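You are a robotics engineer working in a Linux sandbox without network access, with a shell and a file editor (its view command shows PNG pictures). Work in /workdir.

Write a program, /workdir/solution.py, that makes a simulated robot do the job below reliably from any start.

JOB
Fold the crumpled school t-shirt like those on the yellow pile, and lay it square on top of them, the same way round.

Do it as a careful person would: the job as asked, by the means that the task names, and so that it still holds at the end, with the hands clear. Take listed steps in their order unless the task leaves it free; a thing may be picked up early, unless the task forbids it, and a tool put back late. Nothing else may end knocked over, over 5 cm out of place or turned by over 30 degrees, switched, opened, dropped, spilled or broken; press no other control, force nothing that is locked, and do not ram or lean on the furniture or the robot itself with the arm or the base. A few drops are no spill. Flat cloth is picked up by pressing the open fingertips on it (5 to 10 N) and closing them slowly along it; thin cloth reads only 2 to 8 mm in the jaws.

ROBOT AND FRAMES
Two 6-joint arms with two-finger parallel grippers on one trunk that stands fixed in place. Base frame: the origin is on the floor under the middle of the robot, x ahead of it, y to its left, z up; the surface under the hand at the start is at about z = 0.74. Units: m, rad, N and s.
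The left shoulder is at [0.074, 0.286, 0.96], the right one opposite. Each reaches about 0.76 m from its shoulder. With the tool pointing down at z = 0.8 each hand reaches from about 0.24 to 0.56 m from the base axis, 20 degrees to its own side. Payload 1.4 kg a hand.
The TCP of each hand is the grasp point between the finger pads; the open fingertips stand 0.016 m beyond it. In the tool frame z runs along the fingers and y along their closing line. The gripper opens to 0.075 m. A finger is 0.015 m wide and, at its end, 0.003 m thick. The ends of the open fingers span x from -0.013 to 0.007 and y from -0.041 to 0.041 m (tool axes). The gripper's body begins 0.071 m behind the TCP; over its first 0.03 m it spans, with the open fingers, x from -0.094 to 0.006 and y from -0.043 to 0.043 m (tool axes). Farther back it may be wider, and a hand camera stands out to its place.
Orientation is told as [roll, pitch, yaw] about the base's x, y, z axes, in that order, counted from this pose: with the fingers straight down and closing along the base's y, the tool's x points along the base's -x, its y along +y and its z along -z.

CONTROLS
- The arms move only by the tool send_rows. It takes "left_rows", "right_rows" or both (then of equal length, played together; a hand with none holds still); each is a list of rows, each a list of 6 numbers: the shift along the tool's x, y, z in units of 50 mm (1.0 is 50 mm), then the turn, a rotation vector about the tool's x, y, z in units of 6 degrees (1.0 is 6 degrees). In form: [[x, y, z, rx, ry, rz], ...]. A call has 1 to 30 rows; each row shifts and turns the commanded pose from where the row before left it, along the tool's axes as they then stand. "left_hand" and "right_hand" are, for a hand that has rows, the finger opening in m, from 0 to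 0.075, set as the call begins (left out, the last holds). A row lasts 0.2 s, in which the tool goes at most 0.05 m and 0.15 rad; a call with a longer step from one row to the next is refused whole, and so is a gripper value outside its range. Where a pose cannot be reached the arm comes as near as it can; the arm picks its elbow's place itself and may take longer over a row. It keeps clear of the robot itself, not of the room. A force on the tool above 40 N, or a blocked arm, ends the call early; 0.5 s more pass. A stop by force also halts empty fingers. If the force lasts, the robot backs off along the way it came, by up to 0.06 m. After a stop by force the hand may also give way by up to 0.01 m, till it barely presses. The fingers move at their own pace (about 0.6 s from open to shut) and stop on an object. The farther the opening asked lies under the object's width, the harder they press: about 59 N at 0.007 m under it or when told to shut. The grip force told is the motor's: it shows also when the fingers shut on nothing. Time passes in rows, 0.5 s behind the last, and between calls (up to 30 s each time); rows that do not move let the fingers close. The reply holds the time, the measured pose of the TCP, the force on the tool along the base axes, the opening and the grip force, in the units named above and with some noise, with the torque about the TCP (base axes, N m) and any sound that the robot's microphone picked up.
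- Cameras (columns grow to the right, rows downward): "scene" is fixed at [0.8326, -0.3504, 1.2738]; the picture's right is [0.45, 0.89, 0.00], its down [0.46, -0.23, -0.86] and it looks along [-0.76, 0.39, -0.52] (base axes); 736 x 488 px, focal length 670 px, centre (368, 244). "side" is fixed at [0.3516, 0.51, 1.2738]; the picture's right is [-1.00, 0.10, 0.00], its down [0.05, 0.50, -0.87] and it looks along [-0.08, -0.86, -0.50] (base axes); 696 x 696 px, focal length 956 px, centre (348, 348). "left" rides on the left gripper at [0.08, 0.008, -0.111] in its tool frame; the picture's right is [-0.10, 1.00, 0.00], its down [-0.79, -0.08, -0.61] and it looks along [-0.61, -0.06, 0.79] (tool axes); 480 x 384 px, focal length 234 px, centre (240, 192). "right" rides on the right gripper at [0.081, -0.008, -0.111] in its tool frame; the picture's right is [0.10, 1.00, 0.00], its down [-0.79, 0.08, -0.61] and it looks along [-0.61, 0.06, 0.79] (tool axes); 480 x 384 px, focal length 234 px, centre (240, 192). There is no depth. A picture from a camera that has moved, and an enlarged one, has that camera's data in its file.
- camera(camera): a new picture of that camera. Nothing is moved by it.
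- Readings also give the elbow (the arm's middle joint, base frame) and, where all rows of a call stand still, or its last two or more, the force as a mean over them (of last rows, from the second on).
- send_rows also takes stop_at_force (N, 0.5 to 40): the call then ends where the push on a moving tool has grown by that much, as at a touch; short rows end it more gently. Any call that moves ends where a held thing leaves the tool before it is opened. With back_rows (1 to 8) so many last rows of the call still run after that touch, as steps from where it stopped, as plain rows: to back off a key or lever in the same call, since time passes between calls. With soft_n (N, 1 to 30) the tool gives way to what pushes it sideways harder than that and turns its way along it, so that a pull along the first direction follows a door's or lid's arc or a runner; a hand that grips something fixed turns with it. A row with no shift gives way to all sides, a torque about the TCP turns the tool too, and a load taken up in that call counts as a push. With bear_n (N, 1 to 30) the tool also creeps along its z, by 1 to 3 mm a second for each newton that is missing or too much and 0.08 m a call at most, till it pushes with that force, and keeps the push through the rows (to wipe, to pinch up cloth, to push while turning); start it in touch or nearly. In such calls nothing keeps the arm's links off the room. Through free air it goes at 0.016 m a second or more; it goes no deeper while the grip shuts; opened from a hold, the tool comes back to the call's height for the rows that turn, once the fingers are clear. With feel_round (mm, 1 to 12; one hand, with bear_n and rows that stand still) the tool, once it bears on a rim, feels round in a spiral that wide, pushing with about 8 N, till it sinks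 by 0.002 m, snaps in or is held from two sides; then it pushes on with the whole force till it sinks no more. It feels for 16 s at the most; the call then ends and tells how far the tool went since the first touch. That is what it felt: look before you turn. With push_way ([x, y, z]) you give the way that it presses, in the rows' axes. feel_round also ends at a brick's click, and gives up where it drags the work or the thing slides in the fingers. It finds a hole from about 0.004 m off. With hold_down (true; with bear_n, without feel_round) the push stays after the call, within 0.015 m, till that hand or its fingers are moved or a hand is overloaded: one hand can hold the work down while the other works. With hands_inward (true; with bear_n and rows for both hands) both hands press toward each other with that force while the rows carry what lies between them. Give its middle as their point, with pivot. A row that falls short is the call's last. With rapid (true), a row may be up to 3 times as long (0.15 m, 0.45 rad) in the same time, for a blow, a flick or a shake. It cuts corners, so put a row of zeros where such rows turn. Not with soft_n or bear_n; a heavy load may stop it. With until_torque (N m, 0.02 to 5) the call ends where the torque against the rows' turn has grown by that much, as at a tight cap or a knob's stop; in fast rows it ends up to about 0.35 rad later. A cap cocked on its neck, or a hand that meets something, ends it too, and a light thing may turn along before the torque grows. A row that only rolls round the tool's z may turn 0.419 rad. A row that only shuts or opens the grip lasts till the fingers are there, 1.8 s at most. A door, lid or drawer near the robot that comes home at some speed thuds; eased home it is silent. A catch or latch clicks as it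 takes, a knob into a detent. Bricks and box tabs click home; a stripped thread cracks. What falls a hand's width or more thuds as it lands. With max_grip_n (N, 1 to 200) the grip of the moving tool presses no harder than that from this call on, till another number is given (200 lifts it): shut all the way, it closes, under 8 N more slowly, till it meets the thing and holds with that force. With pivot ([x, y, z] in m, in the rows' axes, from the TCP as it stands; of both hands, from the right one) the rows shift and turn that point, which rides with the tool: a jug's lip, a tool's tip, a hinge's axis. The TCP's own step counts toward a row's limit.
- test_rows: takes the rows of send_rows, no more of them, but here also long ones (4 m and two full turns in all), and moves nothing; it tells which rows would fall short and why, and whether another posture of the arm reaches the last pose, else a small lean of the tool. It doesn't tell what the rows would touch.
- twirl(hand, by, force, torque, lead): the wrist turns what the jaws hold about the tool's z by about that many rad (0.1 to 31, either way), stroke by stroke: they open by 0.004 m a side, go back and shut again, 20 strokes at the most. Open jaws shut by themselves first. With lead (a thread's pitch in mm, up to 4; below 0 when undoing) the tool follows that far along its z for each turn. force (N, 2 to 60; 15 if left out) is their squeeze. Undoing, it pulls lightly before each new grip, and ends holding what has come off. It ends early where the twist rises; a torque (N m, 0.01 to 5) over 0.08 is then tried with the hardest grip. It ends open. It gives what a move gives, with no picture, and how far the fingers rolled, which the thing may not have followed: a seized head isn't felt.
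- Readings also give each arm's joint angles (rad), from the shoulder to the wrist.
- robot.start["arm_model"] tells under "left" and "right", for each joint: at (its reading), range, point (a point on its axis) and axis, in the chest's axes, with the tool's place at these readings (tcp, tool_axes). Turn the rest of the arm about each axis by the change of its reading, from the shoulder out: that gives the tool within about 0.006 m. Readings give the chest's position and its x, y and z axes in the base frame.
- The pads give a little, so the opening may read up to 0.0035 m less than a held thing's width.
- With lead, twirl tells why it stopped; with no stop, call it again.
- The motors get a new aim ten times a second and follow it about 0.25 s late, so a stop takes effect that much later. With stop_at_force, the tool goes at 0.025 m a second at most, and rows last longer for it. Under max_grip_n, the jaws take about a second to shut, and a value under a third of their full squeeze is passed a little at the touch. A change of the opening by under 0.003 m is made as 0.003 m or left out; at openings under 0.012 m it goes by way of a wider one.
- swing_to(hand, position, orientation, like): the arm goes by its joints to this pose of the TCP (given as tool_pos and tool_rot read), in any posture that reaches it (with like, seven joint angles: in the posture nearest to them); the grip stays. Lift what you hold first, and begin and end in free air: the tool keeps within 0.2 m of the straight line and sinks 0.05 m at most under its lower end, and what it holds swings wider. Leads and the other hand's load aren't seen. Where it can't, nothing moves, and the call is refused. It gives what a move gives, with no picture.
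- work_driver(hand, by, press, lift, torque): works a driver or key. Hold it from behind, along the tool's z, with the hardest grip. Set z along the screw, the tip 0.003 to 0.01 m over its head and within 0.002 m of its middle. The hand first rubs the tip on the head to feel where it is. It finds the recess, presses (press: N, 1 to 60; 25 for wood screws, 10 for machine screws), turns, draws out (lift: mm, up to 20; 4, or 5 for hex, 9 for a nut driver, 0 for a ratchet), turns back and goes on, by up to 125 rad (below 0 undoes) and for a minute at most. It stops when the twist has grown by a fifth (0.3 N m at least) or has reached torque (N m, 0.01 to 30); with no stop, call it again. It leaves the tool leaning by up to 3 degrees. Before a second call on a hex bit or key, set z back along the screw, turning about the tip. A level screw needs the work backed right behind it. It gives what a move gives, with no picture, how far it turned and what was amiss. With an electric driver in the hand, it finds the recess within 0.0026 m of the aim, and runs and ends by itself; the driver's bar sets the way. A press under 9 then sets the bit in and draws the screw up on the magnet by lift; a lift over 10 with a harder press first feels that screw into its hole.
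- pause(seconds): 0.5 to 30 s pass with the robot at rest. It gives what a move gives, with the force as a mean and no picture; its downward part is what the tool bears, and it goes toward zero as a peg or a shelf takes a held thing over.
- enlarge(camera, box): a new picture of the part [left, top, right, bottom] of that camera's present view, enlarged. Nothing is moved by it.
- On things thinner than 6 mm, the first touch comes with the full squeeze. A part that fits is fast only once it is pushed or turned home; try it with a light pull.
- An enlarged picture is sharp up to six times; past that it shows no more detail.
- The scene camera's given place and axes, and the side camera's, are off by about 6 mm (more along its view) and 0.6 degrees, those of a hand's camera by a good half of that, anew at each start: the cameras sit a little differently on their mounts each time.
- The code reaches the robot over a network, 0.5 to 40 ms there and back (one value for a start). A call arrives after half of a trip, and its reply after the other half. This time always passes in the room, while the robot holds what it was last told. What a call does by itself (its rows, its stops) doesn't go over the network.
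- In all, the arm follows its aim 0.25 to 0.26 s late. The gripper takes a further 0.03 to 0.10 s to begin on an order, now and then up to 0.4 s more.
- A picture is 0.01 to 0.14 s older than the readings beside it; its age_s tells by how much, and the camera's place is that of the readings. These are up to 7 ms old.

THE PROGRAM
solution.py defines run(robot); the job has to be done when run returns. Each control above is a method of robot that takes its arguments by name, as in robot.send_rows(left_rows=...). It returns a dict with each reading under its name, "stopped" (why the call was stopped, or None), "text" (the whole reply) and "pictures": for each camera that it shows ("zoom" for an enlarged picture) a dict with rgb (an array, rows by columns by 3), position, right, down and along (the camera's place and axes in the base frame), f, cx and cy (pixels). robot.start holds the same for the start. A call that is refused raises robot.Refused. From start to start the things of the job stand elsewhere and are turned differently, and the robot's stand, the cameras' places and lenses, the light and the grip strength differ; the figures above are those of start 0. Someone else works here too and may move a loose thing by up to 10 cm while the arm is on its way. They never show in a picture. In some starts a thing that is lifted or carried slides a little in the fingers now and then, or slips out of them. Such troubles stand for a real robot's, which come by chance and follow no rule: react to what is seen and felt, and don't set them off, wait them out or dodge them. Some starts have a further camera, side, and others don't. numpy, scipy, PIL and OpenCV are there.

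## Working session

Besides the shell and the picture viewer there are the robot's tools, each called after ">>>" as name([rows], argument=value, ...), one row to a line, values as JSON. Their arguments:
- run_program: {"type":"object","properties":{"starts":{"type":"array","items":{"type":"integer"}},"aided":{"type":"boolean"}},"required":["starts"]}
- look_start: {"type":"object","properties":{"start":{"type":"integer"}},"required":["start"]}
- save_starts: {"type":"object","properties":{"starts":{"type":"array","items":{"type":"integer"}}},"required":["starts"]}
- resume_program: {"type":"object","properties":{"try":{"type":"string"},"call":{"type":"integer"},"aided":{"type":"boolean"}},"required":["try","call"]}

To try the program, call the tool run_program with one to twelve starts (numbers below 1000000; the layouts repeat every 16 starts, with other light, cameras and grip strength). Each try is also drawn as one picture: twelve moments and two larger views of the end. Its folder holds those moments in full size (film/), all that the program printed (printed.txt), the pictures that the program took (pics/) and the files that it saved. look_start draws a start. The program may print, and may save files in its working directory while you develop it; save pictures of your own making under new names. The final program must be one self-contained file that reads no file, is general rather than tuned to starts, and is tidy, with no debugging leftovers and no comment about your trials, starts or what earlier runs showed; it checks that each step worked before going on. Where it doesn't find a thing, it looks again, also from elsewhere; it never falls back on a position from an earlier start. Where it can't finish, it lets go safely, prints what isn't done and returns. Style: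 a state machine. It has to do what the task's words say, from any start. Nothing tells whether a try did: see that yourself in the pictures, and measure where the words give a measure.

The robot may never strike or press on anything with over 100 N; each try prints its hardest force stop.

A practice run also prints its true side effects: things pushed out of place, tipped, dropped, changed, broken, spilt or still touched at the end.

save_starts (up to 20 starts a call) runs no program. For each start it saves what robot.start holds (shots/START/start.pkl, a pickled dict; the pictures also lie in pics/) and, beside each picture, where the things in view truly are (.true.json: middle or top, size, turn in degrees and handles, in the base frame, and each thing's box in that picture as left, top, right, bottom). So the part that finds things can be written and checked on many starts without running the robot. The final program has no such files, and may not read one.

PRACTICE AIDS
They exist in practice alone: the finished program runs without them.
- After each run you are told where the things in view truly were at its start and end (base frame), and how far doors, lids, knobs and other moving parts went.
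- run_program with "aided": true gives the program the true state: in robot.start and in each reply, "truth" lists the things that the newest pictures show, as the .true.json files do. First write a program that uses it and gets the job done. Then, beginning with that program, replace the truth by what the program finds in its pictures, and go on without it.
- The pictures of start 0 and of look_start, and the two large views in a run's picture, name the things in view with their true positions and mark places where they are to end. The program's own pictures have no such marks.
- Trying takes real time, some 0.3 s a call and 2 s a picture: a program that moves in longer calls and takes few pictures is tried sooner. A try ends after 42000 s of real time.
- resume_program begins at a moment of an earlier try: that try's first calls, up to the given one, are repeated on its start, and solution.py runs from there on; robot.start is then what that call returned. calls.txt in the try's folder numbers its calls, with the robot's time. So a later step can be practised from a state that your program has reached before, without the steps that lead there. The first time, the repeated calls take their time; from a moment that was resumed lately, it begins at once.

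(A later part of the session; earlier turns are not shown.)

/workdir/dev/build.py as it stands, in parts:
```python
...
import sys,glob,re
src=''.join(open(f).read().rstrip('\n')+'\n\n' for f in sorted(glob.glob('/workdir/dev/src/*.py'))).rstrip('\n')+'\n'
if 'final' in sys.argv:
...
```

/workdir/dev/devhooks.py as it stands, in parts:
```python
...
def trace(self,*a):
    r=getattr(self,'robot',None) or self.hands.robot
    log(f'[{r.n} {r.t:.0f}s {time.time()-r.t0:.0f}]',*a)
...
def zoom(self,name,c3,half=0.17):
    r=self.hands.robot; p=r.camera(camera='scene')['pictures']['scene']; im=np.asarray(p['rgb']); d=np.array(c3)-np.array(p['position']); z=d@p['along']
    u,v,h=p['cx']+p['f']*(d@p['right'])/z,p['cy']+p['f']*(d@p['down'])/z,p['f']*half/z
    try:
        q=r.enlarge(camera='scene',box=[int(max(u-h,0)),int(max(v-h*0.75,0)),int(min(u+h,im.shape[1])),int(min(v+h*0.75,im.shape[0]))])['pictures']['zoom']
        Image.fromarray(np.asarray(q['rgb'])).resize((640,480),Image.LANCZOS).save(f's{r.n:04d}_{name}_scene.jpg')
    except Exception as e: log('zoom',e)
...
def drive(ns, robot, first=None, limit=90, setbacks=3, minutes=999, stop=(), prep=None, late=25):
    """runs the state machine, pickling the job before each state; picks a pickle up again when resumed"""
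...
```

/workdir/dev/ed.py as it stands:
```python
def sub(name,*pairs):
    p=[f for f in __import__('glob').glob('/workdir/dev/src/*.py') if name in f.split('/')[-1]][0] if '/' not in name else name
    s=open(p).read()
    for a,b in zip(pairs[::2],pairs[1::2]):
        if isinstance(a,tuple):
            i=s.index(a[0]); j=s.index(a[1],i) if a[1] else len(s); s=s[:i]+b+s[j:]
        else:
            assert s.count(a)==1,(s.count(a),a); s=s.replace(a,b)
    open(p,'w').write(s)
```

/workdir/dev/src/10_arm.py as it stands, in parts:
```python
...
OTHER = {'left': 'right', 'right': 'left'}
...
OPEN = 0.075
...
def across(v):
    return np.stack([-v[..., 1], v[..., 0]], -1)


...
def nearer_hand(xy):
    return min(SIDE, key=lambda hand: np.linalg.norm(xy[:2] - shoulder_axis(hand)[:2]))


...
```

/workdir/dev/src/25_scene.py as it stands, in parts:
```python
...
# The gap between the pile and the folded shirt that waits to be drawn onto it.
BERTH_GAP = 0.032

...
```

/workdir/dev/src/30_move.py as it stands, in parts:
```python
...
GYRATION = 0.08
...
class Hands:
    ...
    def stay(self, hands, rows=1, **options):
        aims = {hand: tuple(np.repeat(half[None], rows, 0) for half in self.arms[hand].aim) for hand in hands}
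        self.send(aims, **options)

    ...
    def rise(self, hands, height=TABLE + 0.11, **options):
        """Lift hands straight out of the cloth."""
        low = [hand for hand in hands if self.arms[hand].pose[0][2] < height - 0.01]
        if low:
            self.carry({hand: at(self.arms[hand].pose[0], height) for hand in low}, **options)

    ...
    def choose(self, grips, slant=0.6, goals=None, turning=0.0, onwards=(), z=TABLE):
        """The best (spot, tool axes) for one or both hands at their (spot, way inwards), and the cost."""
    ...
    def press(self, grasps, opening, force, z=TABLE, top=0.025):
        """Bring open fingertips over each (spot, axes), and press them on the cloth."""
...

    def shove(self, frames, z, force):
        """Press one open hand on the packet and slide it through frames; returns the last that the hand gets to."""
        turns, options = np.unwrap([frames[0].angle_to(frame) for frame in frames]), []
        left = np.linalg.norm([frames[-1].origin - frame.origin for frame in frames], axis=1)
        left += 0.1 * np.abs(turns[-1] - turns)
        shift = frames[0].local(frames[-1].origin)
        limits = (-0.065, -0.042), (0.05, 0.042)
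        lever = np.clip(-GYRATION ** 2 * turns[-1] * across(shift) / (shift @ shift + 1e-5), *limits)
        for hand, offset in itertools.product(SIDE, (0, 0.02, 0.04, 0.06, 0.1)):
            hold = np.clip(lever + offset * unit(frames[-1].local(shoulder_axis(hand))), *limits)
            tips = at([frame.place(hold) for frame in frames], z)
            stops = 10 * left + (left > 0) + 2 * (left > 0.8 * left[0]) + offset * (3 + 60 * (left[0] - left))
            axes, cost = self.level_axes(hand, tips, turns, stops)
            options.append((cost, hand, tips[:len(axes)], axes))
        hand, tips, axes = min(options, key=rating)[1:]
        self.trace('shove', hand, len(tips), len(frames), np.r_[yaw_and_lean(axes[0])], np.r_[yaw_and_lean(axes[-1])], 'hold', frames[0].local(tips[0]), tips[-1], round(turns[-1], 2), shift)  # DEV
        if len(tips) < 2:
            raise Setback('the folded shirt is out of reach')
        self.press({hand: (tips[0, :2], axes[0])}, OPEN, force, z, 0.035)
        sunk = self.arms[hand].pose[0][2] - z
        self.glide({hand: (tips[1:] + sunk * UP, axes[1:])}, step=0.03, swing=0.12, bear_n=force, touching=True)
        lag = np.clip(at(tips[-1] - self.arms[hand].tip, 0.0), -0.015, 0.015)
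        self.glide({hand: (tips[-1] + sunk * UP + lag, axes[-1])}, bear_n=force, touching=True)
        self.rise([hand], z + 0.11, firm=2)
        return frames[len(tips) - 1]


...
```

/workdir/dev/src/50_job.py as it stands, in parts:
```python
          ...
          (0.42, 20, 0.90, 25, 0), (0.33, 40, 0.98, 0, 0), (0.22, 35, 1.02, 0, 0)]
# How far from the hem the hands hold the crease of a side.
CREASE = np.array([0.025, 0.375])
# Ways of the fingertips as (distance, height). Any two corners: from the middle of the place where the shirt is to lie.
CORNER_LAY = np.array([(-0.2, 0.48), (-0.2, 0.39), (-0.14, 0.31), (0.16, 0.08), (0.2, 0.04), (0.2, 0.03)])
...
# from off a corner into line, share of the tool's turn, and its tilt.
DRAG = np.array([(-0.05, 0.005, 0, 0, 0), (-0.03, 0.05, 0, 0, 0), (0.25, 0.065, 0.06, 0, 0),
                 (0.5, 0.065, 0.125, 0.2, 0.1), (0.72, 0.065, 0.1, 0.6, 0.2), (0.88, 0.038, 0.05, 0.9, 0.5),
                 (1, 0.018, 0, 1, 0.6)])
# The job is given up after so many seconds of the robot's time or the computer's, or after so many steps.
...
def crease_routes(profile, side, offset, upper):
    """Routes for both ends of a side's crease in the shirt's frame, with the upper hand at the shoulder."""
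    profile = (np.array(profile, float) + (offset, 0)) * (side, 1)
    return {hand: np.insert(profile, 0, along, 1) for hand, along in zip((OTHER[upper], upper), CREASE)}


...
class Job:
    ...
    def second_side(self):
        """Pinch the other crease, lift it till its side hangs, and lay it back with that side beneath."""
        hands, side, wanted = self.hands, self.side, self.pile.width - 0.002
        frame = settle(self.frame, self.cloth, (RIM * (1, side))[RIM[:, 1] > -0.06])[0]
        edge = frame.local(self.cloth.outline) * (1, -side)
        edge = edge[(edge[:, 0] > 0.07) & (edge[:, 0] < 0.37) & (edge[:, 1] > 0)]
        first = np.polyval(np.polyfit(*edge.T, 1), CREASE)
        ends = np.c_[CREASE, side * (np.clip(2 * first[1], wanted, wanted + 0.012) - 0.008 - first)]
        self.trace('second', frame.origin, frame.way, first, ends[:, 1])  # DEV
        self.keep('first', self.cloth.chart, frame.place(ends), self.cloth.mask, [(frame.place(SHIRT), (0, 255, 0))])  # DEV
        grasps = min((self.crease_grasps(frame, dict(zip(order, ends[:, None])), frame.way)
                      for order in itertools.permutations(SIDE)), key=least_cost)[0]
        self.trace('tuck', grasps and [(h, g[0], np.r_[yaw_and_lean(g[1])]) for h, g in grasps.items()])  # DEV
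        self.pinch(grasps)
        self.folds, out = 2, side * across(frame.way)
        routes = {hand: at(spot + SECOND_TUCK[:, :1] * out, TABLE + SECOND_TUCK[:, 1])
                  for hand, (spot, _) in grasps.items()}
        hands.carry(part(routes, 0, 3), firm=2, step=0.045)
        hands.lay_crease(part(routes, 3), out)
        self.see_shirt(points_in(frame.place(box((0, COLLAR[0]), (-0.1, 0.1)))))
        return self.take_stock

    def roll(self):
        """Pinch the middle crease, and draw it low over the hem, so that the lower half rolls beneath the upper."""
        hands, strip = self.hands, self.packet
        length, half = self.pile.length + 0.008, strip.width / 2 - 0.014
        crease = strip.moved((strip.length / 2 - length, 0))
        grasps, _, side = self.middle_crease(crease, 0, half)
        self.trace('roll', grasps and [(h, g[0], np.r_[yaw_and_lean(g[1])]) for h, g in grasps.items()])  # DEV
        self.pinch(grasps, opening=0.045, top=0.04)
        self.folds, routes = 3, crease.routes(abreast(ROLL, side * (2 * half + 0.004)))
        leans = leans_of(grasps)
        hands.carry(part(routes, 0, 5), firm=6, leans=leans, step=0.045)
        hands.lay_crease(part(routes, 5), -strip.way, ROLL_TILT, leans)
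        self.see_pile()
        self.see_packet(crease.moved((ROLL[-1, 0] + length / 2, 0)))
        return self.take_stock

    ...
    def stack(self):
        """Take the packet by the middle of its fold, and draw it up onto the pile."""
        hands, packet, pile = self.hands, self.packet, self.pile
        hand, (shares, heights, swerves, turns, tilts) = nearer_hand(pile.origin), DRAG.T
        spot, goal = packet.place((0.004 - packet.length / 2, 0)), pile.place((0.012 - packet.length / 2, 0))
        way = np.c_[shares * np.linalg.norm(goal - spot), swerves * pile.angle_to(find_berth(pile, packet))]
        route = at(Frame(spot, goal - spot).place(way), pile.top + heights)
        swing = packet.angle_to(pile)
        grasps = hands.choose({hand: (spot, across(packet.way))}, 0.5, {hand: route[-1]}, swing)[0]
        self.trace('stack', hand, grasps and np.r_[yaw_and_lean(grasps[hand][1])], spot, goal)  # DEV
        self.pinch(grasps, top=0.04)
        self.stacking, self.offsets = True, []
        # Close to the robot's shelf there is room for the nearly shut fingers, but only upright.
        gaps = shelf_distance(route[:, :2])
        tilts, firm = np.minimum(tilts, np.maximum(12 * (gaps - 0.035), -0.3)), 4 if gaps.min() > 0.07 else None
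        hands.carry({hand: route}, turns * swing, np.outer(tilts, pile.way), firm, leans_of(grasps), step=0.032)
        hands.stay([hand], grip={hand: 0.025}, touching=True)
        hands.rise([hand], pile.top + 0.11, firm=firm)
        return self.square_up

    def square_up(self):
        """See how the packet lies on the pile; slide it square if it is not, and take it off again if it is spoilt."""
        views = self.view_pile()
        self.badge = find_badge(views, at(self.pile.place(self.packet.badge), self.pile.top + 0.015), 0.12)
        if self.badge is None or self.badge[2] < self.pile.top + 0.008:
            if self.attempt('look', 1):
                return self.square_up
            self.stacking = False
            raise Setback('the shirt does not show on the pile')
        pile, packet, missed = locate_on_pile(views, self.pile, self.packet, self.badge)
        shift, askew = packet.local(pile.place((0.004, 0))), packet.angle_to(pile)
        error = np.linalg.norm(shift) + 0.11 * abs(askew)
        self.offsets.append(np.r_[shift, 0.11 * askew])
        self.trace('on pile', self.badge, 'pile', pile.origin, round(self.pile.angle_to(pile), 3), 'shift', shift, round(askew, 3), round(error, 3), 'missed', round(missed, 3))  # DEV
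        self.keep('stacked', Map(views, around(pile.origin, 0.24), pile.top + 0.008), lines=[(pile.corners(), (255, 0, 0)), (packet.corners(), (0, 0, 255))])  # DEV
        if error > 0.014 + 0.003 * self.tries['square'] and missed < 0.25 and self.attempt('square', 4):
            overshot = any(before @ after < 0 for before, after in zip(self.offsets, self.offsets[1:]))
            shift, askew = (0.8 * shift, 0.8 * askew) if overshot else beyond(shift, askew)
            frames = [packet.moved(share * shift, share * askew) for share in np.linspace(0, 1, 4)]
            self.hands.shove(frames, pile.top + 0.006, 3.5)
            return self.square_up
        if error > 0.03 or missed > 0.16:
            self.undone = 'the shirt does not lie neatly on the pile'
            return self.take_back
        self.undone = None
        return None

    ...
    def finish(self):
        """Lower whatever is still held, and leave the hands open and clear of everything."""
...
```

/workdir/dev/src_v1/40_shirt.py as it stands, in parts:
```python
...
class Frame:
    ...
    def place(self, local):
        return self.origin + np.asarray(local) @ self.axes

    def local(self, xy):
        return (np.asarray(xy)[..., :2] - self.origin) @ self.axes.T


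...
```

```bash
cd /workdir && cat > /tmp/e1.py <<'EOF'
import sys; sys.path.insert(0,'/workdir/dev')
from ed import sub
sub('50_job',
'''# How far from the hem the hands hold the crease of a side.
CREASE = np.array([0.025, 0.375])
''','''# How far from the hem the hands hold the crease of a side, and how much farther out it lies there: the lower half is
# folded narrower, so that it stays hidden beneath the upper.
CREASE, TAPER = np.array([0.025, 0.375]), np.array([-0.007, 0.004])
''',
'''    profile = (np.array(profile, float) + (offset, 0)) * (side, 1)
    return {hand: np.insert(profile, 0, along, 1) for hand, along in zip((OTHER[upper], upper), CREASE)}
''','''    return {hand: np.insert((np.array(profile, float) + (out, 0)) * (side, 1), 0, along, 1)
            for hand, along, out in zip((OTHER[upper], upper), CREASE, offset + TAPER)}
''',
'''        ends = np.c_[CREASE, side * (np.clip(2 * first[1], wanted, wanted + 0.012) - 0.008 - first)]
''','''        widths = np.clip(2 * (first - TAPER)[1], wanted, wanted + 0.008) + 2 * TAPER
        ends = np.c_[CREASE, side * (widths - 0.008 - first)]
''',
"strip.width / 2 - 0.014","strip.width / 2 - 0.016",
'''DRAG = np.array([(-0.05, 0.005, 0, 0, 0), (-0.03, 0.05, 0, 0, 0), (0.25, 0.065, 0.06, 0, 0),
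                 (0.5, 0.065, 0.125, 0.2, 0.1), (0.72, 0.065, 0.1, 0.6, 0.2), (0.88, 0.038, 0.05, 0.9, 0.5),
''','''DRAG = np.array([(-0.05, 0.005, 0, 0, 0), (-0.03, 0.055, 0, 0, 0), (0.25, 0.085, 0.06, 0, 0),
                 (0.5, 0.085, 0.125, 0.2, 0.1), (0.72, 0.072, 0.1, 0.6, 0.2), (0.88, 0.04, 0.05, 0.9, 0.5),
''',
"pile.place((0.012 - packet.length / 2, 0))","pile.place((0.01 - packet.length / 2, 0))",
"packet.local(pile.place((0.004, 0)))","packet.local(pile.place((0.002, 0)))",
"error > 0.014 + 0.003 * self.tries['square']","error > 0.012 + 0.003 * self.tries['square']",
"self.hands.shove(frames, pile.top + 0.006, 3.5)","self.hands.shove(frames, pile.top + 0.006, 3.5, 0.035)",
)
sub('30_move',
'''    def shove(self, frames, z, force):
        """Press one open hand on the packet and slide it through frames; returns the last that the hand gets to."""
''','''    def shove(self, frames, z, force, ahead=0.0):
        """Slide the packet through frames under one open hand, so far ahead of its middle; returns the last reached."""
''',
'''        lever = np.clip(-GYRATION ** 2 * turns[-1] * across(shift) / (shift @ shift + 1e-5), *limits)
''','''        lever = np.clip(-GYRATION ** 2 * turns[-1] * across(shift) / (shift @ shift + 1e-5), *limits)
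        lever += ahead * shift / (np.linalg.norm(shift) + 0.005)
''')
sub('25_scene',"BERTH_GAP = 0.032","BERTH_GAP = 0.04")
EOF
python /tmp/e1.py && cat dev/build.py && cat dev/dryall.sh && sed -n 1,60p dev/src/40_shirt.py
```

```text
#!/usr/bin/env python3
"""build.py [final] [exp.py]: concatenates src into solution.py"""
import sys,glob,re
src=''.join(open(f).read().rstrip('\n')+'\n\n' for f in sorted(glob.glob('/workdir/dev/src/*.py'))).rstrip('\n')+'\n'
if 'final' in sys.argv:
    src=''.join(l for l in src.splitlines(True) if not l.rstrip().endswith('# DEV'))
else:
    src+="\nimport sys; sys.path.insert(0,'/workdir/dev')\nimport devhooks; devhooks.install(globals())\n"
    for a in sys.argv[1:]: src+=open(a).read()
open('/workdir/solution.py','w').write(src)
compile(src,'solution.py','exec')
#!/bin/bash
export OMP_NUM_THREADS=1 OPENBLAS_NUM_THREADS=1
echo $@ | tr ' ' '\n' | xargs -P2 -I{} sh -c 'python /workdir/dev/fake.py {} > /tmp/fake_{}.out 2>&1'
for s in $@; do echo "== $s: $(grep -c BAD /tmp/fake_$s.out) bad, $(grep -c ARMS /tmp/fake_$s.out) arms; $(tail -2 /tmp/fake_$s.out | tr '\n' ' ')"; grep -E 'SETBACK|PATH|Error' /tmp/fake_start$s/log.txt | grep -v "'scene'" | sed 's/survey take_tip start_afresh trail trail spread take_corners spread//' | cut -c1-250; done

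# ---------------------------------------------------------------- the shirt


class Cloth:
    """The shirt as it lies: its cells, its outline, and how pointed each place of the outline is."""

    def __init__(self, chart, mask):
        self.chart, self.grid, self.mask = chart, chart.grid, mask
        self.outline = self.grid.outline(mask)
        self.centre = self.grid.xy[mask].mean(0)
        self.area = mask.sum() * self.grid.cell ** 2
        kernel = disc(0.035 / self.grid.cell).astype(np.float32)
        layers = cv2.filter2D(at(self.grid.xy, 1.0) * mask[..., None], -1, kernel / kernel.sum())
        sums = layers[tuple(np.round(self.grid.index(self.outline)).astype(int).T)]
        self.bluntness = sums[:, 2]
        self.inward = unit(sums[:, :2] / sums[:, 2:] - self.outline)
        smooth = ndimage.gaussian_filter1d(self.bluntness, 2, mode='wrap')
        self.corners = np.flatnonzero((smooth < 0.4) & (smooth == ndimage.minimum_filter1d(smooth, 31, mode='wrap')))

    def badge(self, height):
        """Where the badge shows on the cloth, which is about so thick; None if it does not."""
        spots = grown(grown(self.chart.badge & self.mask, -4), 4)
        if not spots.any():
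            return None
        rough = at(np.median(self.grid.xy[spots], 0), TABLE + height)
        exact = find_badge(self.chart.views, rough)
        return rough if exact is None else exact

    def grip_at(self, index, depth=0.018):
        """The spot just inside a place of the outline, and the way inwards from there."""
        return self.outline[index] + depth * self.inward[index], self.inward[index]

    def tip_towards(self, way, near=None, within=0.09):
        """The place of the outline that lies farthest along a way, among those near a point."""
        score = self.outline @ unit(way) - 0.03 * self.bluntness
        if near is not None:
            score -= 3 * np.maximum(np.linalg.norm(self.outline - near, axis=1) - within, 0)
        return np.argmax(score)

    def edge(self, first, last):
        """The shorter stretch of the outline from one of its places to another."""
        steps = int(wrap(last - first, len(self.outline)))
        return self.outline.take(first + np.sign(steps) * np.arange(abs(steps) + 1), 0, mode='wrap')

    def notch(self, first, last):
        """The depth of the hollow in the outline within a sleeve's length of one place, on the way to another."""
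        edge = self.edge(first, last).astype(np.float32)
        hull = cv2.convexHull(np.r_[edge, [self.centre]].astype(np.float32))
        near = edge[np.linalg.norm(edge - edge[0], axis=1) < 0.15]
        return max(cv2.pointPolygonTest(hull, point.tolist(), True) for point in near)

    def held_corners(self, ends):
        """The places of the outline at which the shirt was let go, near two points."""
        back = unit(ends.mean(0) - self.centre)
        return [self.tip_towards(unit(end - other) + 0.5 * back, end, 0.05) for end, other in (ends, ends[::-1])]

    def find_hem(self, held):
        """The frame of the hem, if it shows as a straight edge between corners, one of them not held and no cuff."""
        def free(corner):
```

```bash
cd /workdir && cat > dev/exp2.py <<'EOF'
def run(robot):
    import os, traceback
    start=int(os.path.basename(os.getcwd()).split('start')[-1])
    def prep(job):
        if start%2: DRAG[2:5,1]=(0.105,0.105,0.082)
    job=devhooks.drive(globals(),robot,setbacks=5,minutes=150,limit=150,prep=prep)
    if job is None or job.undone: return
    try:
        hands,pile=job.hands,job.pile; r=hands.robot
        def tell(name):
            t=r.truth; job.trace(name,'truth',t['own_corners'],t['neck'],t['lies_open'],t['top_z'],r.boxes,t.get('size'))
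        tell('before')
        hand=nearer_hand(pile.origin); packet=job.placed
        for along in (-0.075,-0.02):
            grasps=hands.choose({hand:(packet.place((along,0)),packet.way)},0.4,z=pile.top)[0]
            if grasps is None: continue
            hands.press(grasps,0.03,3,pile.top+0.006,0.045)
            hands.stay([hand],3,grip={hand:OPEN},touching=True)
            hands.rise([hand],pile.top+0.11,firm=2)
        job.finish(); job.zoom('smoothed',np.r_[pile.origin,pile.top]); tell('after')
    except Exception: devhooks.log(traceback.format_exc())
EOF
python - <<'EOF'
import sys; sys.path.insert(0,'/workdir/dev')
from ed import sub
sub('50_job',"        self.offsets.append(np.r_[shift, 0.11 * askew])\n","        self.offsets.append(np.r_[shift, 0.11 * askew])\n        self.placed = packet  # DEV\n")
EOF
python dev/build.py dev/exp2.py && sed -n 1,200p dev/fake.py | head -120
```

```text
"""kinematic stand-in: python dev/fake.py START  (runs solution.py on a flat picture of the table)"""
import sys,os,pickle,shutil; sys.path.insert(0,'/workdir/dev')
import numpy as np, cv2
S=int(sys.argv[1]); d=f'/tmp/fake_start{S}'; shutil.rmtree(d,ignore_errors=True); os.makedirs(d); os.chdir(d)
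ns={'__name__':'solution'}; exec(compile(open('/workdir/solution.py').read(),'solution.py','exec'),ns); globals().update({k:v for k,v in ns.items() if k!='__name__'})
PILE={0:(.355,-.465,0),1:(.355,-.715,0),2:(.305,-.415,0),3:(.305,-.715,0),9:(.305,-.115,0),4:(.715,.305,90),13:(.815,.305,90),12:(.686,-.254,45),5:(.405,-.665,0),6:(.405,-.515,0),7:(.405,-.415,0),8:(.405,-.315,0),10:(.405,-.715,0)}[S%16]
G=Grid((-0.3,-1.2),(1.3,1.2),0.003); rng=np.random.default_rng(0)
TEX=np.exp(blur(rng.normal(size=G.shape),2)*0.12)[...,None]*np.array([190,180,160])
w=heading(np.radians(PILE[2])); P=lambda a,b: np.array(PILE[:2])+np.multiply.outer(a,w)+np.multiply.outer(b,across(w))
rect=lambda a,b,c,e: P(np.array([a,a,b,b]),np.array([c,e,e,c]))
TEX[~G.fill(rect(-.18,.52,-.27,1.13))]*=0.45; TEX[G.fill(rect(.225,.485,.797,1.055))]=(50,110,110)
REL=TABLE+0.09*ROOM.fill(rect(.215,.495,.785,1.065))+0.04*ROOM.fill(rect(-.11,.11,-.09,.09))
class Fake:
    class Refused(Exception): pass
    def __init__(s):
        s.pose={'left':(np.array([.27,.05,.98]),DOWN),'right':(np.array([.33,-.22,.98]),DOWN)}; s.w={h:.075 for h in SIDE}; s.t=0
        c=P(0.05,0.42); s.cloth=c+heading(np.linspace(0,6.2,9))*np.array([.1,.13,.08,.09,.1,.08,.1,.09,.1])[:,None]; s.corners=s.cloth[:4]; s.badge=None; s.span=0.47; s.start=s.read()
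    def read(s):
        r={'time':round(s.t,2),'stopped':None,'text':''}
        for h,(p,R) in s.pose.items():
            d=s.pose['left'][0]-s.pose['right'][0]
            if max(s.w.values())<0.004 and p[2]>1.1 and np.linalg.norm(d)>s.span: p=p-SIDE[h]*unit(d)*(np.linalg.norm(d)-s.span)*0.4
            r.update({h+'_tool_pos':p.tolist(),h+'_tool_rot':Rotation.from_matrix(R@DOWN).as_euler('xyz').tolist(),h+'_width':s.w[h],h+'_force':[0,0,9]})
        return r
    def send_rows(s,**k):
        s.sum=getattr(s,'sum',0)*0.999+sum(np.abs(v).sum() for kk,v in k.items() if kk.endswith('_rows'))
        n=0; lim=3 if k.get('rapid') else 1; track={}
        for h in SIDE:
            if h+'_rows' not in k: continue
            rows=np.array(k[h+'_rows']); n=len(rows); assert n<=30; track[h]=[]
            if h+'_hand' in k:
                if k[h+'_hand']>0 and s.w[h]<0.004: s.drop(h)
                s.w[h]=max(k[h+'_hand'],0.003)
            for row in rows:
                assert np.linalg.norm(row[:3])<=lim+1e-6 and np.linalg.norm(row[3:])*np.radians(6)<=0.15*lim+1e-6,row
                p,R=s.pose[h]; s.pose[h]=p+R@row[:3]*.05,R@turn(row[3:]*np.radians(6)); q,ins=inverse(h,*s.pose[h]); track[h].append(q)
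                og=own_gap(h,q,REL)
                if ins<0 or og<-0.005: print('BAD',round(s.t,1),h,s.pose[h][0].round(3),q.round(2),round(ins,3),round(og,3))
        b=[balls(h,np.array(track.get(h,[inverse(h,*s.pose[h])[0]]))) for h in SIDE]
        if gap_between(*b).min()<0.004: print('ARMS',round(s.t,1),gap_between(*b).min().round(3))
        s.t+=0.2*n+0.5
        return s.read()
    def drop(s,h): pass
    def camera(s,camera):
        p,R=s.pose[camera]; sd=SIDE[camera]; ax=np.array([[-0.1*sd,.995,0],[-.785,-.079*sd,-.615],[-.612,-.061*sd,.789]])@R.T; c=p+R@(HAND_CAMERA+[0,.008*sd,0])
        uv=np.moveaxis(np.indices((384,480))[::-1],0,-1); rays=at((uv-[239.5,191.5])/233.6,1.0)@ax
        hit=lambda z: G.index(c+rays*((z-c[2])/np.minimum(rays[...,2:],-1e-3)))[...,::-1].astype('f4')
        T=TEX.copy()
        if s.cloth is not None: T[G.fill(s.cloth)]=(170,140,50)
        if s.badge is not None: T[np.linalg.norm(G.xy-s.badge,axis=-1)<0.022]=(70,95,55)
        im=cv2.remap(T.astype('f4'),hit(TABLE),None,1)
        box=G.fill(rect(-.105,.105,-.087,.087)).astype('f4')
        for z in(.745,.76,.78): im[cv2.remap(box,hit(z),None,1)>.5]=(170,140,50)
        im[cv2.remap((np.linalg.norm(G.xy-P(-.035,0.),axis=-1)<.025).astype('f4'),hit(.78),None,1)>.5]=(70,95,55)
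        if hasattr(s,'top'):
            im[cv2.remap(G.fill(rect(-.11+s.top,.11+s.top,-.091,.091)).astype('f4'),hit(.797),None,1)>.5]=(170,140,50)
            im[cv2.remap((np.linalg.norm(G.xy-P(-.035+s.top,0.),axis=-1)<.025).astype('f4'),hit(.797),None,1)>.5]=(70,95,55)
        r=s.read(); r['pictures']={camera:dict(rgb=im.astype('u1'),position=c,right=ax[0],down=ax[1],along=ax[2],f=233.6,cx=240,cy=192)}
        r['truth']=[dict(own_corners=at(s.corners,.74).tolist(),neck=at(s.corners[2:].mean(0),.74).tolist(),lies_open=0,top_z=0)]
        return r
f=Fake(); see=Job.see_shirt; state=dict(spreads=0,up=S<16)
def see_shirt(j,*a,**k):
    fr=sys._getframe(1); name=fr.f_code.co_name; L=fr.f_locals
    if name=='see_packet':
        F=L['frame'].moved((0.004,0.003),0.02); f.cloth=F.place(box((-.11,.11),(-.091,.091))); f.badge=F.place((-0.035,0)); f.F=F
    if name=='trail': f.cloth=L['site'].place([(0.28,0),(0,0.07),(-0.17,0),(0,-0.07)]); f.badge=None
    if name=='leave':
        up=sys._getframe(2); site=up.f_locals.get('site')
        if up.f_code.co_name=='lay_down':
            state['spreads']+=1
            if state['spreads']==1: f.cloth=site.place([(0.22,0.26),(-0.1,0.1),(0.22,-0.26)])
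            else: F=Frame(site.place((-0.15,0)),site.way); f.cloth=F.place(BODY); f.badge=None
            if state['spreads']==3: state['up']=True
        else: f.cloth=j.frame.place(SHIRT); f.badge=j.frame.place((0.28,0)) if state['up'] else None
    if name=='first_side': F=L['site']; f.cloth=F.place(HALF_FOLDED*(1,-L['side'])); f.badge=F.place((0.28,0))
    if name=='second_side': F=L['frame']; f.cloth=F.place(box((0,0.425),(-0.091,0.091))); f.badge=F.place((0.28,0))
    return see(j,*a,**k)
Job.see_shirt=see_shirt
sq=Job.square_up
def square_up(j):
    f.cloth=f.badge=None; f.top=getattr(f,'top',0.03)*0.5
    return sq(j)
Job.square_up=square_up
import time; t0=time.process_time()
ns['run'](f); print('sum',round(f.sum,4),'robot time',round(f.t),'cpu',round(time.process_time()-t0))
```

```bash
cd /workdir && time dev/dryall.sh 1 12 7 10; grep -E "before|after|Traceback" /tmp/fake_start{1,12,7,10}/log.txt | cut -c1-100
```

```text
== 1: 0 bad, 0 arms; None None sum 2716.4996 robot time 266 cpu 58 
PATH survey take_tip start_afresh trail trail try_span lay_down take_corners spread lay_down take_hem lay_flat first_side second_side roll stage stage stage stack square_up square_up
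== 12: 0 bad, 0 arms; None None sum 2964.3106 robot time 254 cpu 51 
PATH survey take_tip start_afresh trail trail try_span lay_down take_corners spread lay_down take_hem lay_flat first_side second_side roll stage stage stage stack square_up square_up
== 7: 0 bad, 1 arms; None None sum 2888.3439 robot time 250 cpu 55 
PATH survey take_tip start_afresh trail trail try_span lay_down take_corners spread lay_down take_hem lay_flat first_side second_side roll stage stage stack square_up square_up
== 10: 0 bad, 0 arms; None None sum 2740.7381 robot time 271 cpu 57 
PATH survey take_tip start_afresh trail trail try_span lay_down take_corners spread lay_down take_hem lay_flat first_side second_side roll stage stage stage stack square_up square_up
/tmp/fake_start1/log.txt:Traceback (most recent call last):
/tmp/fake_start1/log.txt:[184 252s 59] before truth [[0.505, -0.295, 0.74], [0.49787473442727104, -0
/tmp/fake_start1/log.txt:Traceback (most recent call last):
/tmp/fake_start1/log.txt:    job.finish(); job.zoom('smoothed',np.r_[pile.origin,pile.top]); tell('a
/tmp/fake_start12/log.txt:Traceback (most recent call last):
/tmp/fake_start12/log.txt:[168 241s 52] before truth [[0.5243704909609775, 0.07834018715767732, 0.74
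/tmp/fake_start12/log.txt:Traceback (most recent call last):
/tmp/fake_start12/log.txt:    job.finish(); job.zoom('smoothed',np.r_[pile.origin,pile.top]); tell('
/tmp/fake_start7/log.txt:Traceback (most recent call last):
/tmp/fake_start7/log.txt:[167 239s 55] before truth [[0.555, 0.0050000000000000044, 0.74], [0.547874
/tmp/fake_start7/log.txt:Traceback (most recent call last):
/tmp/fake_start7/log.txt:    job.finish(); job.zoom('smoothed',np.r_[pile.origin,pile.top]); tell('a
/tmp/fake_start10/log.txt:Traceback (most recent call last):
/tmp/fake_start10/log.txt:[181 257s 58] before truth [[0.555, -0.295, 0.74], [0.5478747344272711, -0
/tmp/fake_start10/log.txt:Traceback (most recent call last):
/tmp/fake_start10/log.txt:    job.finish(); job.zoom('smoothed',np.r_[pile.origin,pile.top]); tell('
real	1m59.032s
user	3m32.109s
sys	0m12.095s
```

```bash
cd /workdir && grep ARMS /tmp/fake_7.out; grep -n "STATE" /tmp/fake_start7/log.txt | cut -c1-60 | head -40; grep -A8 Traceback /tmp/fake_start1/log.txt | grep Error; cp -r dev/src dev/src_v11a
```

```text
ARMS 179.3 0.002
1:[0 0s 0] STATE survey
16:[30 22s 15] STATE take_stock
19:[30 22s 15] STATE take_tip
24:[34 28s 16] STATE start_afresh
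25:[34 28s 17] STATE trail
37:[45 46s 18] STATE trail
48:[55 63s 20] STATE try_span
53:[58 69s 21] STATE lay_down
59:[64 79s 23] STATE take_stock
62:[64 79s 23] STATE take_corners
68:[68 85s 23] STATE spread
73:[71 91s 24] STATE lay_down
79:[77 101s 26] STATE take_stock
82:[77 101s 27] STATE take_hem
88:[81 106s 27] STATE lay_flat
96:[91 123s 31] STATE take_stock
100:[91 123s 31] STATE first_side
112:[102 146s 40] STATE take_stock
114:[102 146s 40] STATE second_side
127:[113 160s 42] STATE take_stock
130:[113 160s 42] STATE roll
146:[131 190s 47] STATE take_stock
149:[131 190s 47] STATE stage
159:[141 208s 50] STATE take_stock
162:[141 208s 50] STATE stage
163:[141 208s 50] STATE stack
172:[148 219s 51] STATE square_up
185:[160 231s 54] STATE square_up
```

>>> run_program(starts=[80,81,82,83,85,86,87,88,89,90,92,108], aided=true)

```text
start 80: the program ran to its end; ended at 335 s after 198 calls; force stops 0; side effects: none; picture: runs/036_start80/film.png
truly, at the start (base frame, m): yellow school t-shirt middle [0.441, -0.003, 0.77], its own corners (two of the hem, then the upper outer ends) [[0.405, 0.003, 0.741], [0.405, 0.061, 0.742], [0.392, 0.022, 0.763], [0.475, 0.002, 0.741]], the middle of its top edge [0.464, 0.065, 0.743], 21% lying open; folded school t-shirt middle [0.355, -0.465, 0.771], turned -89.0 degrees; folded school t-shirt middle [0.365, -0.461, 0.75], turned -91.0 degrees
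truly, at the end (base frame, m): yellow school t-shirt middle [0.35, -0.47, 0.793], its own corners (two of the hem, then the upper outer ends) [[0.448, -0.433, 0.788], [0.409, -0.519, 0.791], [0.408, -0.506, 0.789], [0.392, -0.507, 0.804]], the middle of its top edge [0.47, -0.462, 0.782], 29% lying open; folded school t-shirt middle [0.353, -0.464, 0.771], turned -90.0 degrees; folded school t-shirt middle [0.365, -0.461, 0.75], turned -91.0 degrees
None None

start 81: the program ran to its end; ended at 412 s after 225 calls; force stops 0; side effects: none; picture: runs/036_start81/film.png
truly, at the start (base frame, m): yellow school t-shirt middle [0.442, -0.376, 0.77], its own corners (two of the hem, then the upper outer ends) [[0.41, -0.358, 0.741], [0.43, -0.303, 0.742], [0.405, -0.336, 0.763], [0.475, -0.383, 0.741]], the middle of its top edge [0.487, -0.32, 0.743], 21% lying open
truly, at the end (base frame, m): yellow school t-shirt middle [0.356, -0.707, 0.792], its own corners (two of the hem, then the upper outer ends) [[0.43, -0.621, 0.792], [0.457, -0.748, 0.789], [0.403, -0.667, 0.787], [0.403, -0.724, 0.791]], the middle of its top edge [0.469, -0.698, 0.783], 29% lying open; folded school t-shirt middle [0.355, -0.715, 0.771], turned -89.0 degrees; folded school t-shirt middle [0.365, -0.711, 0.75], turned -91.0 degrees
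None None

start 82: the program ran to its end; ended at 357 s after 195 calls; force stops 0; side effects: none; picture: runs/036_start82/film.png
truly, at the start (base frame, m): yellow school t-shirt middle [0.399, -0.025, 0.77], its own corners (two of the hem, then the upper outer ends) [[0.363, -0.025, 0.741], [0.353, 0.032, 0.742], [0.347, -0.009, 0.763], [0.432, -0.014, 0.741]], the middle of its top edge [0.411, 0.046, 0.743], 21% lying open; folded school t-shirt middle [0.305, -0.415, 0.771], turned -89.0 degrees; folded school t-shirt middle [0.315, -0.411, 0.75], turned -91.0 degrees
truly, at the end (base frame, m): yellow school t-shirt middle [0.298, -0.418, 0.792], its own corners (two of the hem, then the upper outer ends) [[0.39, -0.376, 0.789], [0.386, -0.454, 0.789], [0.341, -0.393, 0.787], [0.337, -0.454, 0.797]], the middle of its top edge [0.413, -0.412, 0.783], 29% lying open; folded school t-shirt middle [0.305, -0.415, 0.771], turned -89.0 degrees; folded school t-shirt middle [0.315, -0.411, 0.75], turned -91.0 degrees
None None

start 83: the program ran to its end; ended at 702 s after 367 calls; force stops 0; side effects: none; picture: runs/036_start83/film.png
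truly, at the start (base frame, m): yellow school t-shirt middle [0.411, -0.283, 0.77], its own corners (two of the hem, then the upper outer ends) [[0.375, -0.276, 0.741], [0.377, -0.217, 0.742], [0.363, -0.256, 0.763], [0.445, -0.278, 0.741]], the middle of its top edge [0.437, -0.215, 0.743], 21% lying open; folded school t-shirt middle [0.305, -0.715, 0.771], turned -89.0 degrees; folded school t-shirt middle [0.315, -0.711, 0.75], turned -91.0 degrees
truly, at the end (base frame, m): yellow school t-shirt middle [0.304, -0.712, 0.793], its own corners (two of the hem, then the upper outer ends) [[0.376, -0.667, 0.791], [0.387, -0.72, 0.792], [0.365, -0.693, 0.793], [0.383, -0.725, 0.794]], the middle of its top edge [0.417, -0.738, 0.78], 30% lying open; folded school t-shirt middle [0.3, -0.715, 0.771], turned -89.0 degrees; folded school t-shirt middle [0.315, -0.711, 0.75], turned -91.0 degrees
None None

start 85: the program ran to its end; ended at 432 s after 262 calls; force stops 1, the hardest at 42 N; side effects: none; picture: runs/036_start85/film.png
truly, at the start (base frame, m): yellow school t-shirt middle [0.5, -0.33, 0.77], its own corners (two of the hem, then the upper outer ends) [[0.464, -0.323, 0.741], [0.465, -0.264, 0.742], [0.452, -0.303, 0.763], [0.533, -0.325, 0.741]], the middle of its top edge [0.524, -0.262, 0.743], 21% lying open; folded school t-shirt middle [0.405, -0.665, 0.771], turned -89.0 degrees; folded school t-shirt middle [0.415, -0.66, 0.75], turned -91.0 degrees
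truly, at the end (base frame, m): yellow school t-shirt middle [0.42, -0.664, 0.793], its own corners (two of the hem, then the upper outer ends) [[0.521, -0.615, 0.787], [0.519, -0.738, 0.792], [0.481, -0.635, 0.796], [0.471, -0.69, 0.793]], the middle of its top edge [0.524, -0.662, 0.78], 28% lying open; folded school t-shirt middle [0.404, -0.665, 0.771], turned -88.0 degrees; folded school t-shirt middle [0.414, -0.66, 0.75], turned -91.0 degrees
None None

start 86: the program ran to its end; ended at 414 s after 233 calls; force stops 0; side effects: none; picture: runs/036_start86/film.png
truly, at the start (base frame, m): yellow school t-shirt middle [0.447, -0.181, 0.77], its own corners (two of the hem, then the upper outer ends) [[0.416, -0.163, 0.741], [0.437, -0.108, 0.742], [0.411, -0.14, 0.763], [0.481, -0.188, 0.741]], the middle of its top edge [0.493, -0.126, 0.743], 21% lying open; folded school t-shirt middle [0.405, -0.515, 0.771], turned -89.0 degrees; folded school t-shirt middle [0.415, -0.51, 0.75], turned -91.0 degrees
truly, at the end (base frame, m): yellow school t-shirt middle [0.401, -0.514, 0.792], its own corners (two of the hem, then the upper outer ends) [[0.491, -0.481, 0.792], [0.475, -0.557, 0.79], [0.453, -0.5, 0.787], [0.44, -0.53, 0.793]], the middle of its top edge [0.512, -0.51, 0.783], 30% lying open; folded school t-shirt middle [0.405, -0.514, 0.771], turned -89.0 degrees; folded school t-shirt middle [0.415, -0.51, 0.75], turned -91.0 degrees
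None None

start 87: the program ran to its end; ended at 482 s after 253 calls; force stops 0; side effects: none; picture: runs/036_start87/film.png
truly, at the start (base frame, m): yellow school t-shirt middle [0.448, -0.061, 0.77], its own corners (two of the hem, then the upper outer ends) [[0.414, -0.047, 0.741], [0.426, 0.01, 0.742], [0.406, -0.026, 0.763], [0.482, -0.062, 0.741]], the middle of its top edge [0.485, 0.001, 0.743], 21% lying open; folded school t-shirt middle [0.405, -0.415, 0.771], turned -89.0 degrees; folded school t-shirt middle [0.415, -0.41, 0.75], turned -91.0 degrees
truly, at the end (base frame, m): yellow school t-shirt middle [0.4, -0.41, 0.792], its own corners (two of the hem, then the upper outer ends) [[0.483, -0.342, 0.791], [0.497, -0.469, 0.786], [0.456, -0.398, 0.791], [0.461, -0.434, 0.789]], the middle of its top edge [0.513, -0.416, 0.783], 31% lying open; folded school t-shirt middle [0.405, -0.414, 0.771], turned -89.0 degrees; folded school t-shirt middle [0.415, -0.41, 0.75], turned -91.0 degrees
None None

start 88: the program ran to its end; ended at 517 s after 282 calls; force stops 0; side effects: none; picture: runs/036_start88/film.png
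truly, at the start (base frame, m): yellow school t-shirt middle [0.459, 0.009, 0.77], its own corners (two of the hem, then the upper outer ends) [[0.429, 0.029, 0.741], [0.454, 0.082, 0.742], [0.426, 0.052, 0.763], [0.492, -0.001, 0.741]], the middle of its top edge [0.509, 0.06, 0.743], 21% lying open; folded school t-shirt middle [0.405, -0.315, 0.771], turned -89.0 degrees; folded school t-shirt middle [0.415, -0.31, 0.75], turned -91.0 degrees
truly, at the end (base frame, m): yellow school t-shirt middle [0.4, -0.309, 0.793], its own corners (two of the hem, then the upper outer ends) [[0.479, -0.276, 0.792], [0.493, -0.335, 0.79], [0.481, -0.303, 0.79], [0.445, -0.315, 0.789]], the middle of its top edge [0.513, -0.306, 0.783], 30% lying open; folded school t-shirt middle [0.404, -0.316, 0.771], turned -88.0 degrees; folded school t-shirt middle [0.415, -0.311, 0.75], turned -91.0 degrees
None None

start 89: the program ran to its end; ended at 389 s after 228 calls; force stops 0; side effects: none; picture: runs/036_start89/film.png
truly, at the start (base frame, m): yellow school t-shirt middle [0.317, 0.301, 0.77], its own corners (two of the hem, then the upper outer ends) [[0.285, 0.318, 0.741], [0.304, 0.374, 0.742], [0.279, 0.34, 0.763], [0.351, 0.296, 0.741]], the middle of its top edge [0.361, 0.359, 0.743], 21% lying open; folded school t-shirt middle [0.305, -0.115, 0.771], turned -89.0 degrees; folded school t-shirt middle [0.315, -0.111, 0.75], turned -91.0 degrees
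truly, at the end (base frame, m): yellow school t-shirt middle [0.318, -0.128, 0.797], its own corners (two of the hem, then the upper outer ends) [[0.392, -0.125, 0.786], [0.412, -0.162, 0.786], [0.365, -0.062, 0.786], [0.376, -0.112, 0.8]], the middle of its top edge [0.422, -0.113, 0.766], 24% lying open; folded school t-shirt middle [0.298, -0.114, 0.771], turned -91.0 degrees; folded school t-shirt middle [0.314, -0.111, 0.75], turned -92.0 degrees
None None

start 90: the program ran to its end; ended at 389 s after 210 calls; force stops 0; side effects: none; picture: runs/036_start90/film.png
truly, at the start (base frame, m): yellow school t-shirt middle [0.418, -0.277, 0.77], its own corners (two of the hem, then the upper outer ends) [[0.388, -0.255, 0.741], [0.414, -0.203, 0.742], [0.385, -0.233, 0.763], [0.451, -0.287, 0.741]], the middle of its top edge [0.469, -0.226, 0.743], 21% lying open; folded school t-shirt middle [0.405, -0.715, 0.771], turned -89.0 degrees; folded school t-shirt middle [0.415, -0.711, 0.75], turned -91.0 degrees
truly, at the end (base frame, m): yellow school t-shirt middle [0.403, -0.704, 0.794], its own corners (two of the hem, then the upper outer ends) [[0.492, -0.681, 0.792], [0.505, -0.734, 0.792], [0.434, -0.651, 0.795], [0.445, -0.699, 0.787]], the middle of its top edge [0.506, -0.694, 0.784], 26% lying open; folded school t-shirt middle [0.404, -0.715, 0.771], turned -89.0 degrees; folded school t-shirt middle [0.415, -0.711, 0.75], turned -91.0 degrees
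None None

start 92: the program ran to its end; ended at 771 s after 436 calls; force stops 0; side effects: none; picture: runs/036_start92/film.png
truly, at the start (base frame, m): yellow school t-shirt middle [0.502, 0.113, 0.77], its own corners (two of the hem, then the upper outer ends) [[0.465, 0.109, 0.742], [0.449, 0.165, 0.742], [0.448, 0.124, 0.763], [0.533, 0.128, 0.741]], the middle of its top edge [0.505, 0.185, 0.743], 21% lying open; folded school t-shirt middle [0.686, -0.254, 0.771], turned -44.0 degrees
truly, at the end (base frame, m): yellow school t-shirt middle [0.682, -0.251, 0.793], its own corners (two of the hem, then the upper outer ends) [[0.716, -0.136, 0.792], [0.771, -0.201, 0.8], [0.703, -0.22, 0.793], [0.732, -0.241, 0.79]], the middle of its top edge [0.759, -0.196, 0.803], 28% lying open; small wash basket middle [0.283, 0.651, 0.777], turned -39.0 degrees
None None

start 108: the program ran to its end; ended at 357 s after 225 calls; force stops 0; side effects: none; picture: runs/036_start108/film.png
truly, at the start (base frame, m): yellow school t-shirt middle [0.502, 0.113, 0.77], its own corners (two of the hem, then the upper outer ends) [[0.465, 0.109, 0.742], [0.449, 0.165, 0.742], [0.448, 0.124, 0.763], [0.533, 0.128, 0.741]], the middle of its top edge [0.505, 0.185, 0.743], 21% lying open; folded school t-shirt middle [0.686, -0.254, 0.771], turned -44.0 degrees
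truly, at the end (base frame, m): yellow school t-shirt middle [0.679, -0.242, 0.793], its own corners (two of the hem, then the upper outer ends) [[0.727, -0.162, 0.792], [0.765, -0.196, 0.792], [0.678, -0.18, 0.797], [0.703, -0.203, 0.795]], the middle of its top edge [0.767, -0.18, 0.792], 27% lying open; small wash basket middle [0.283, 0.651, 0.777], turned -39.0 degrees
None None
```

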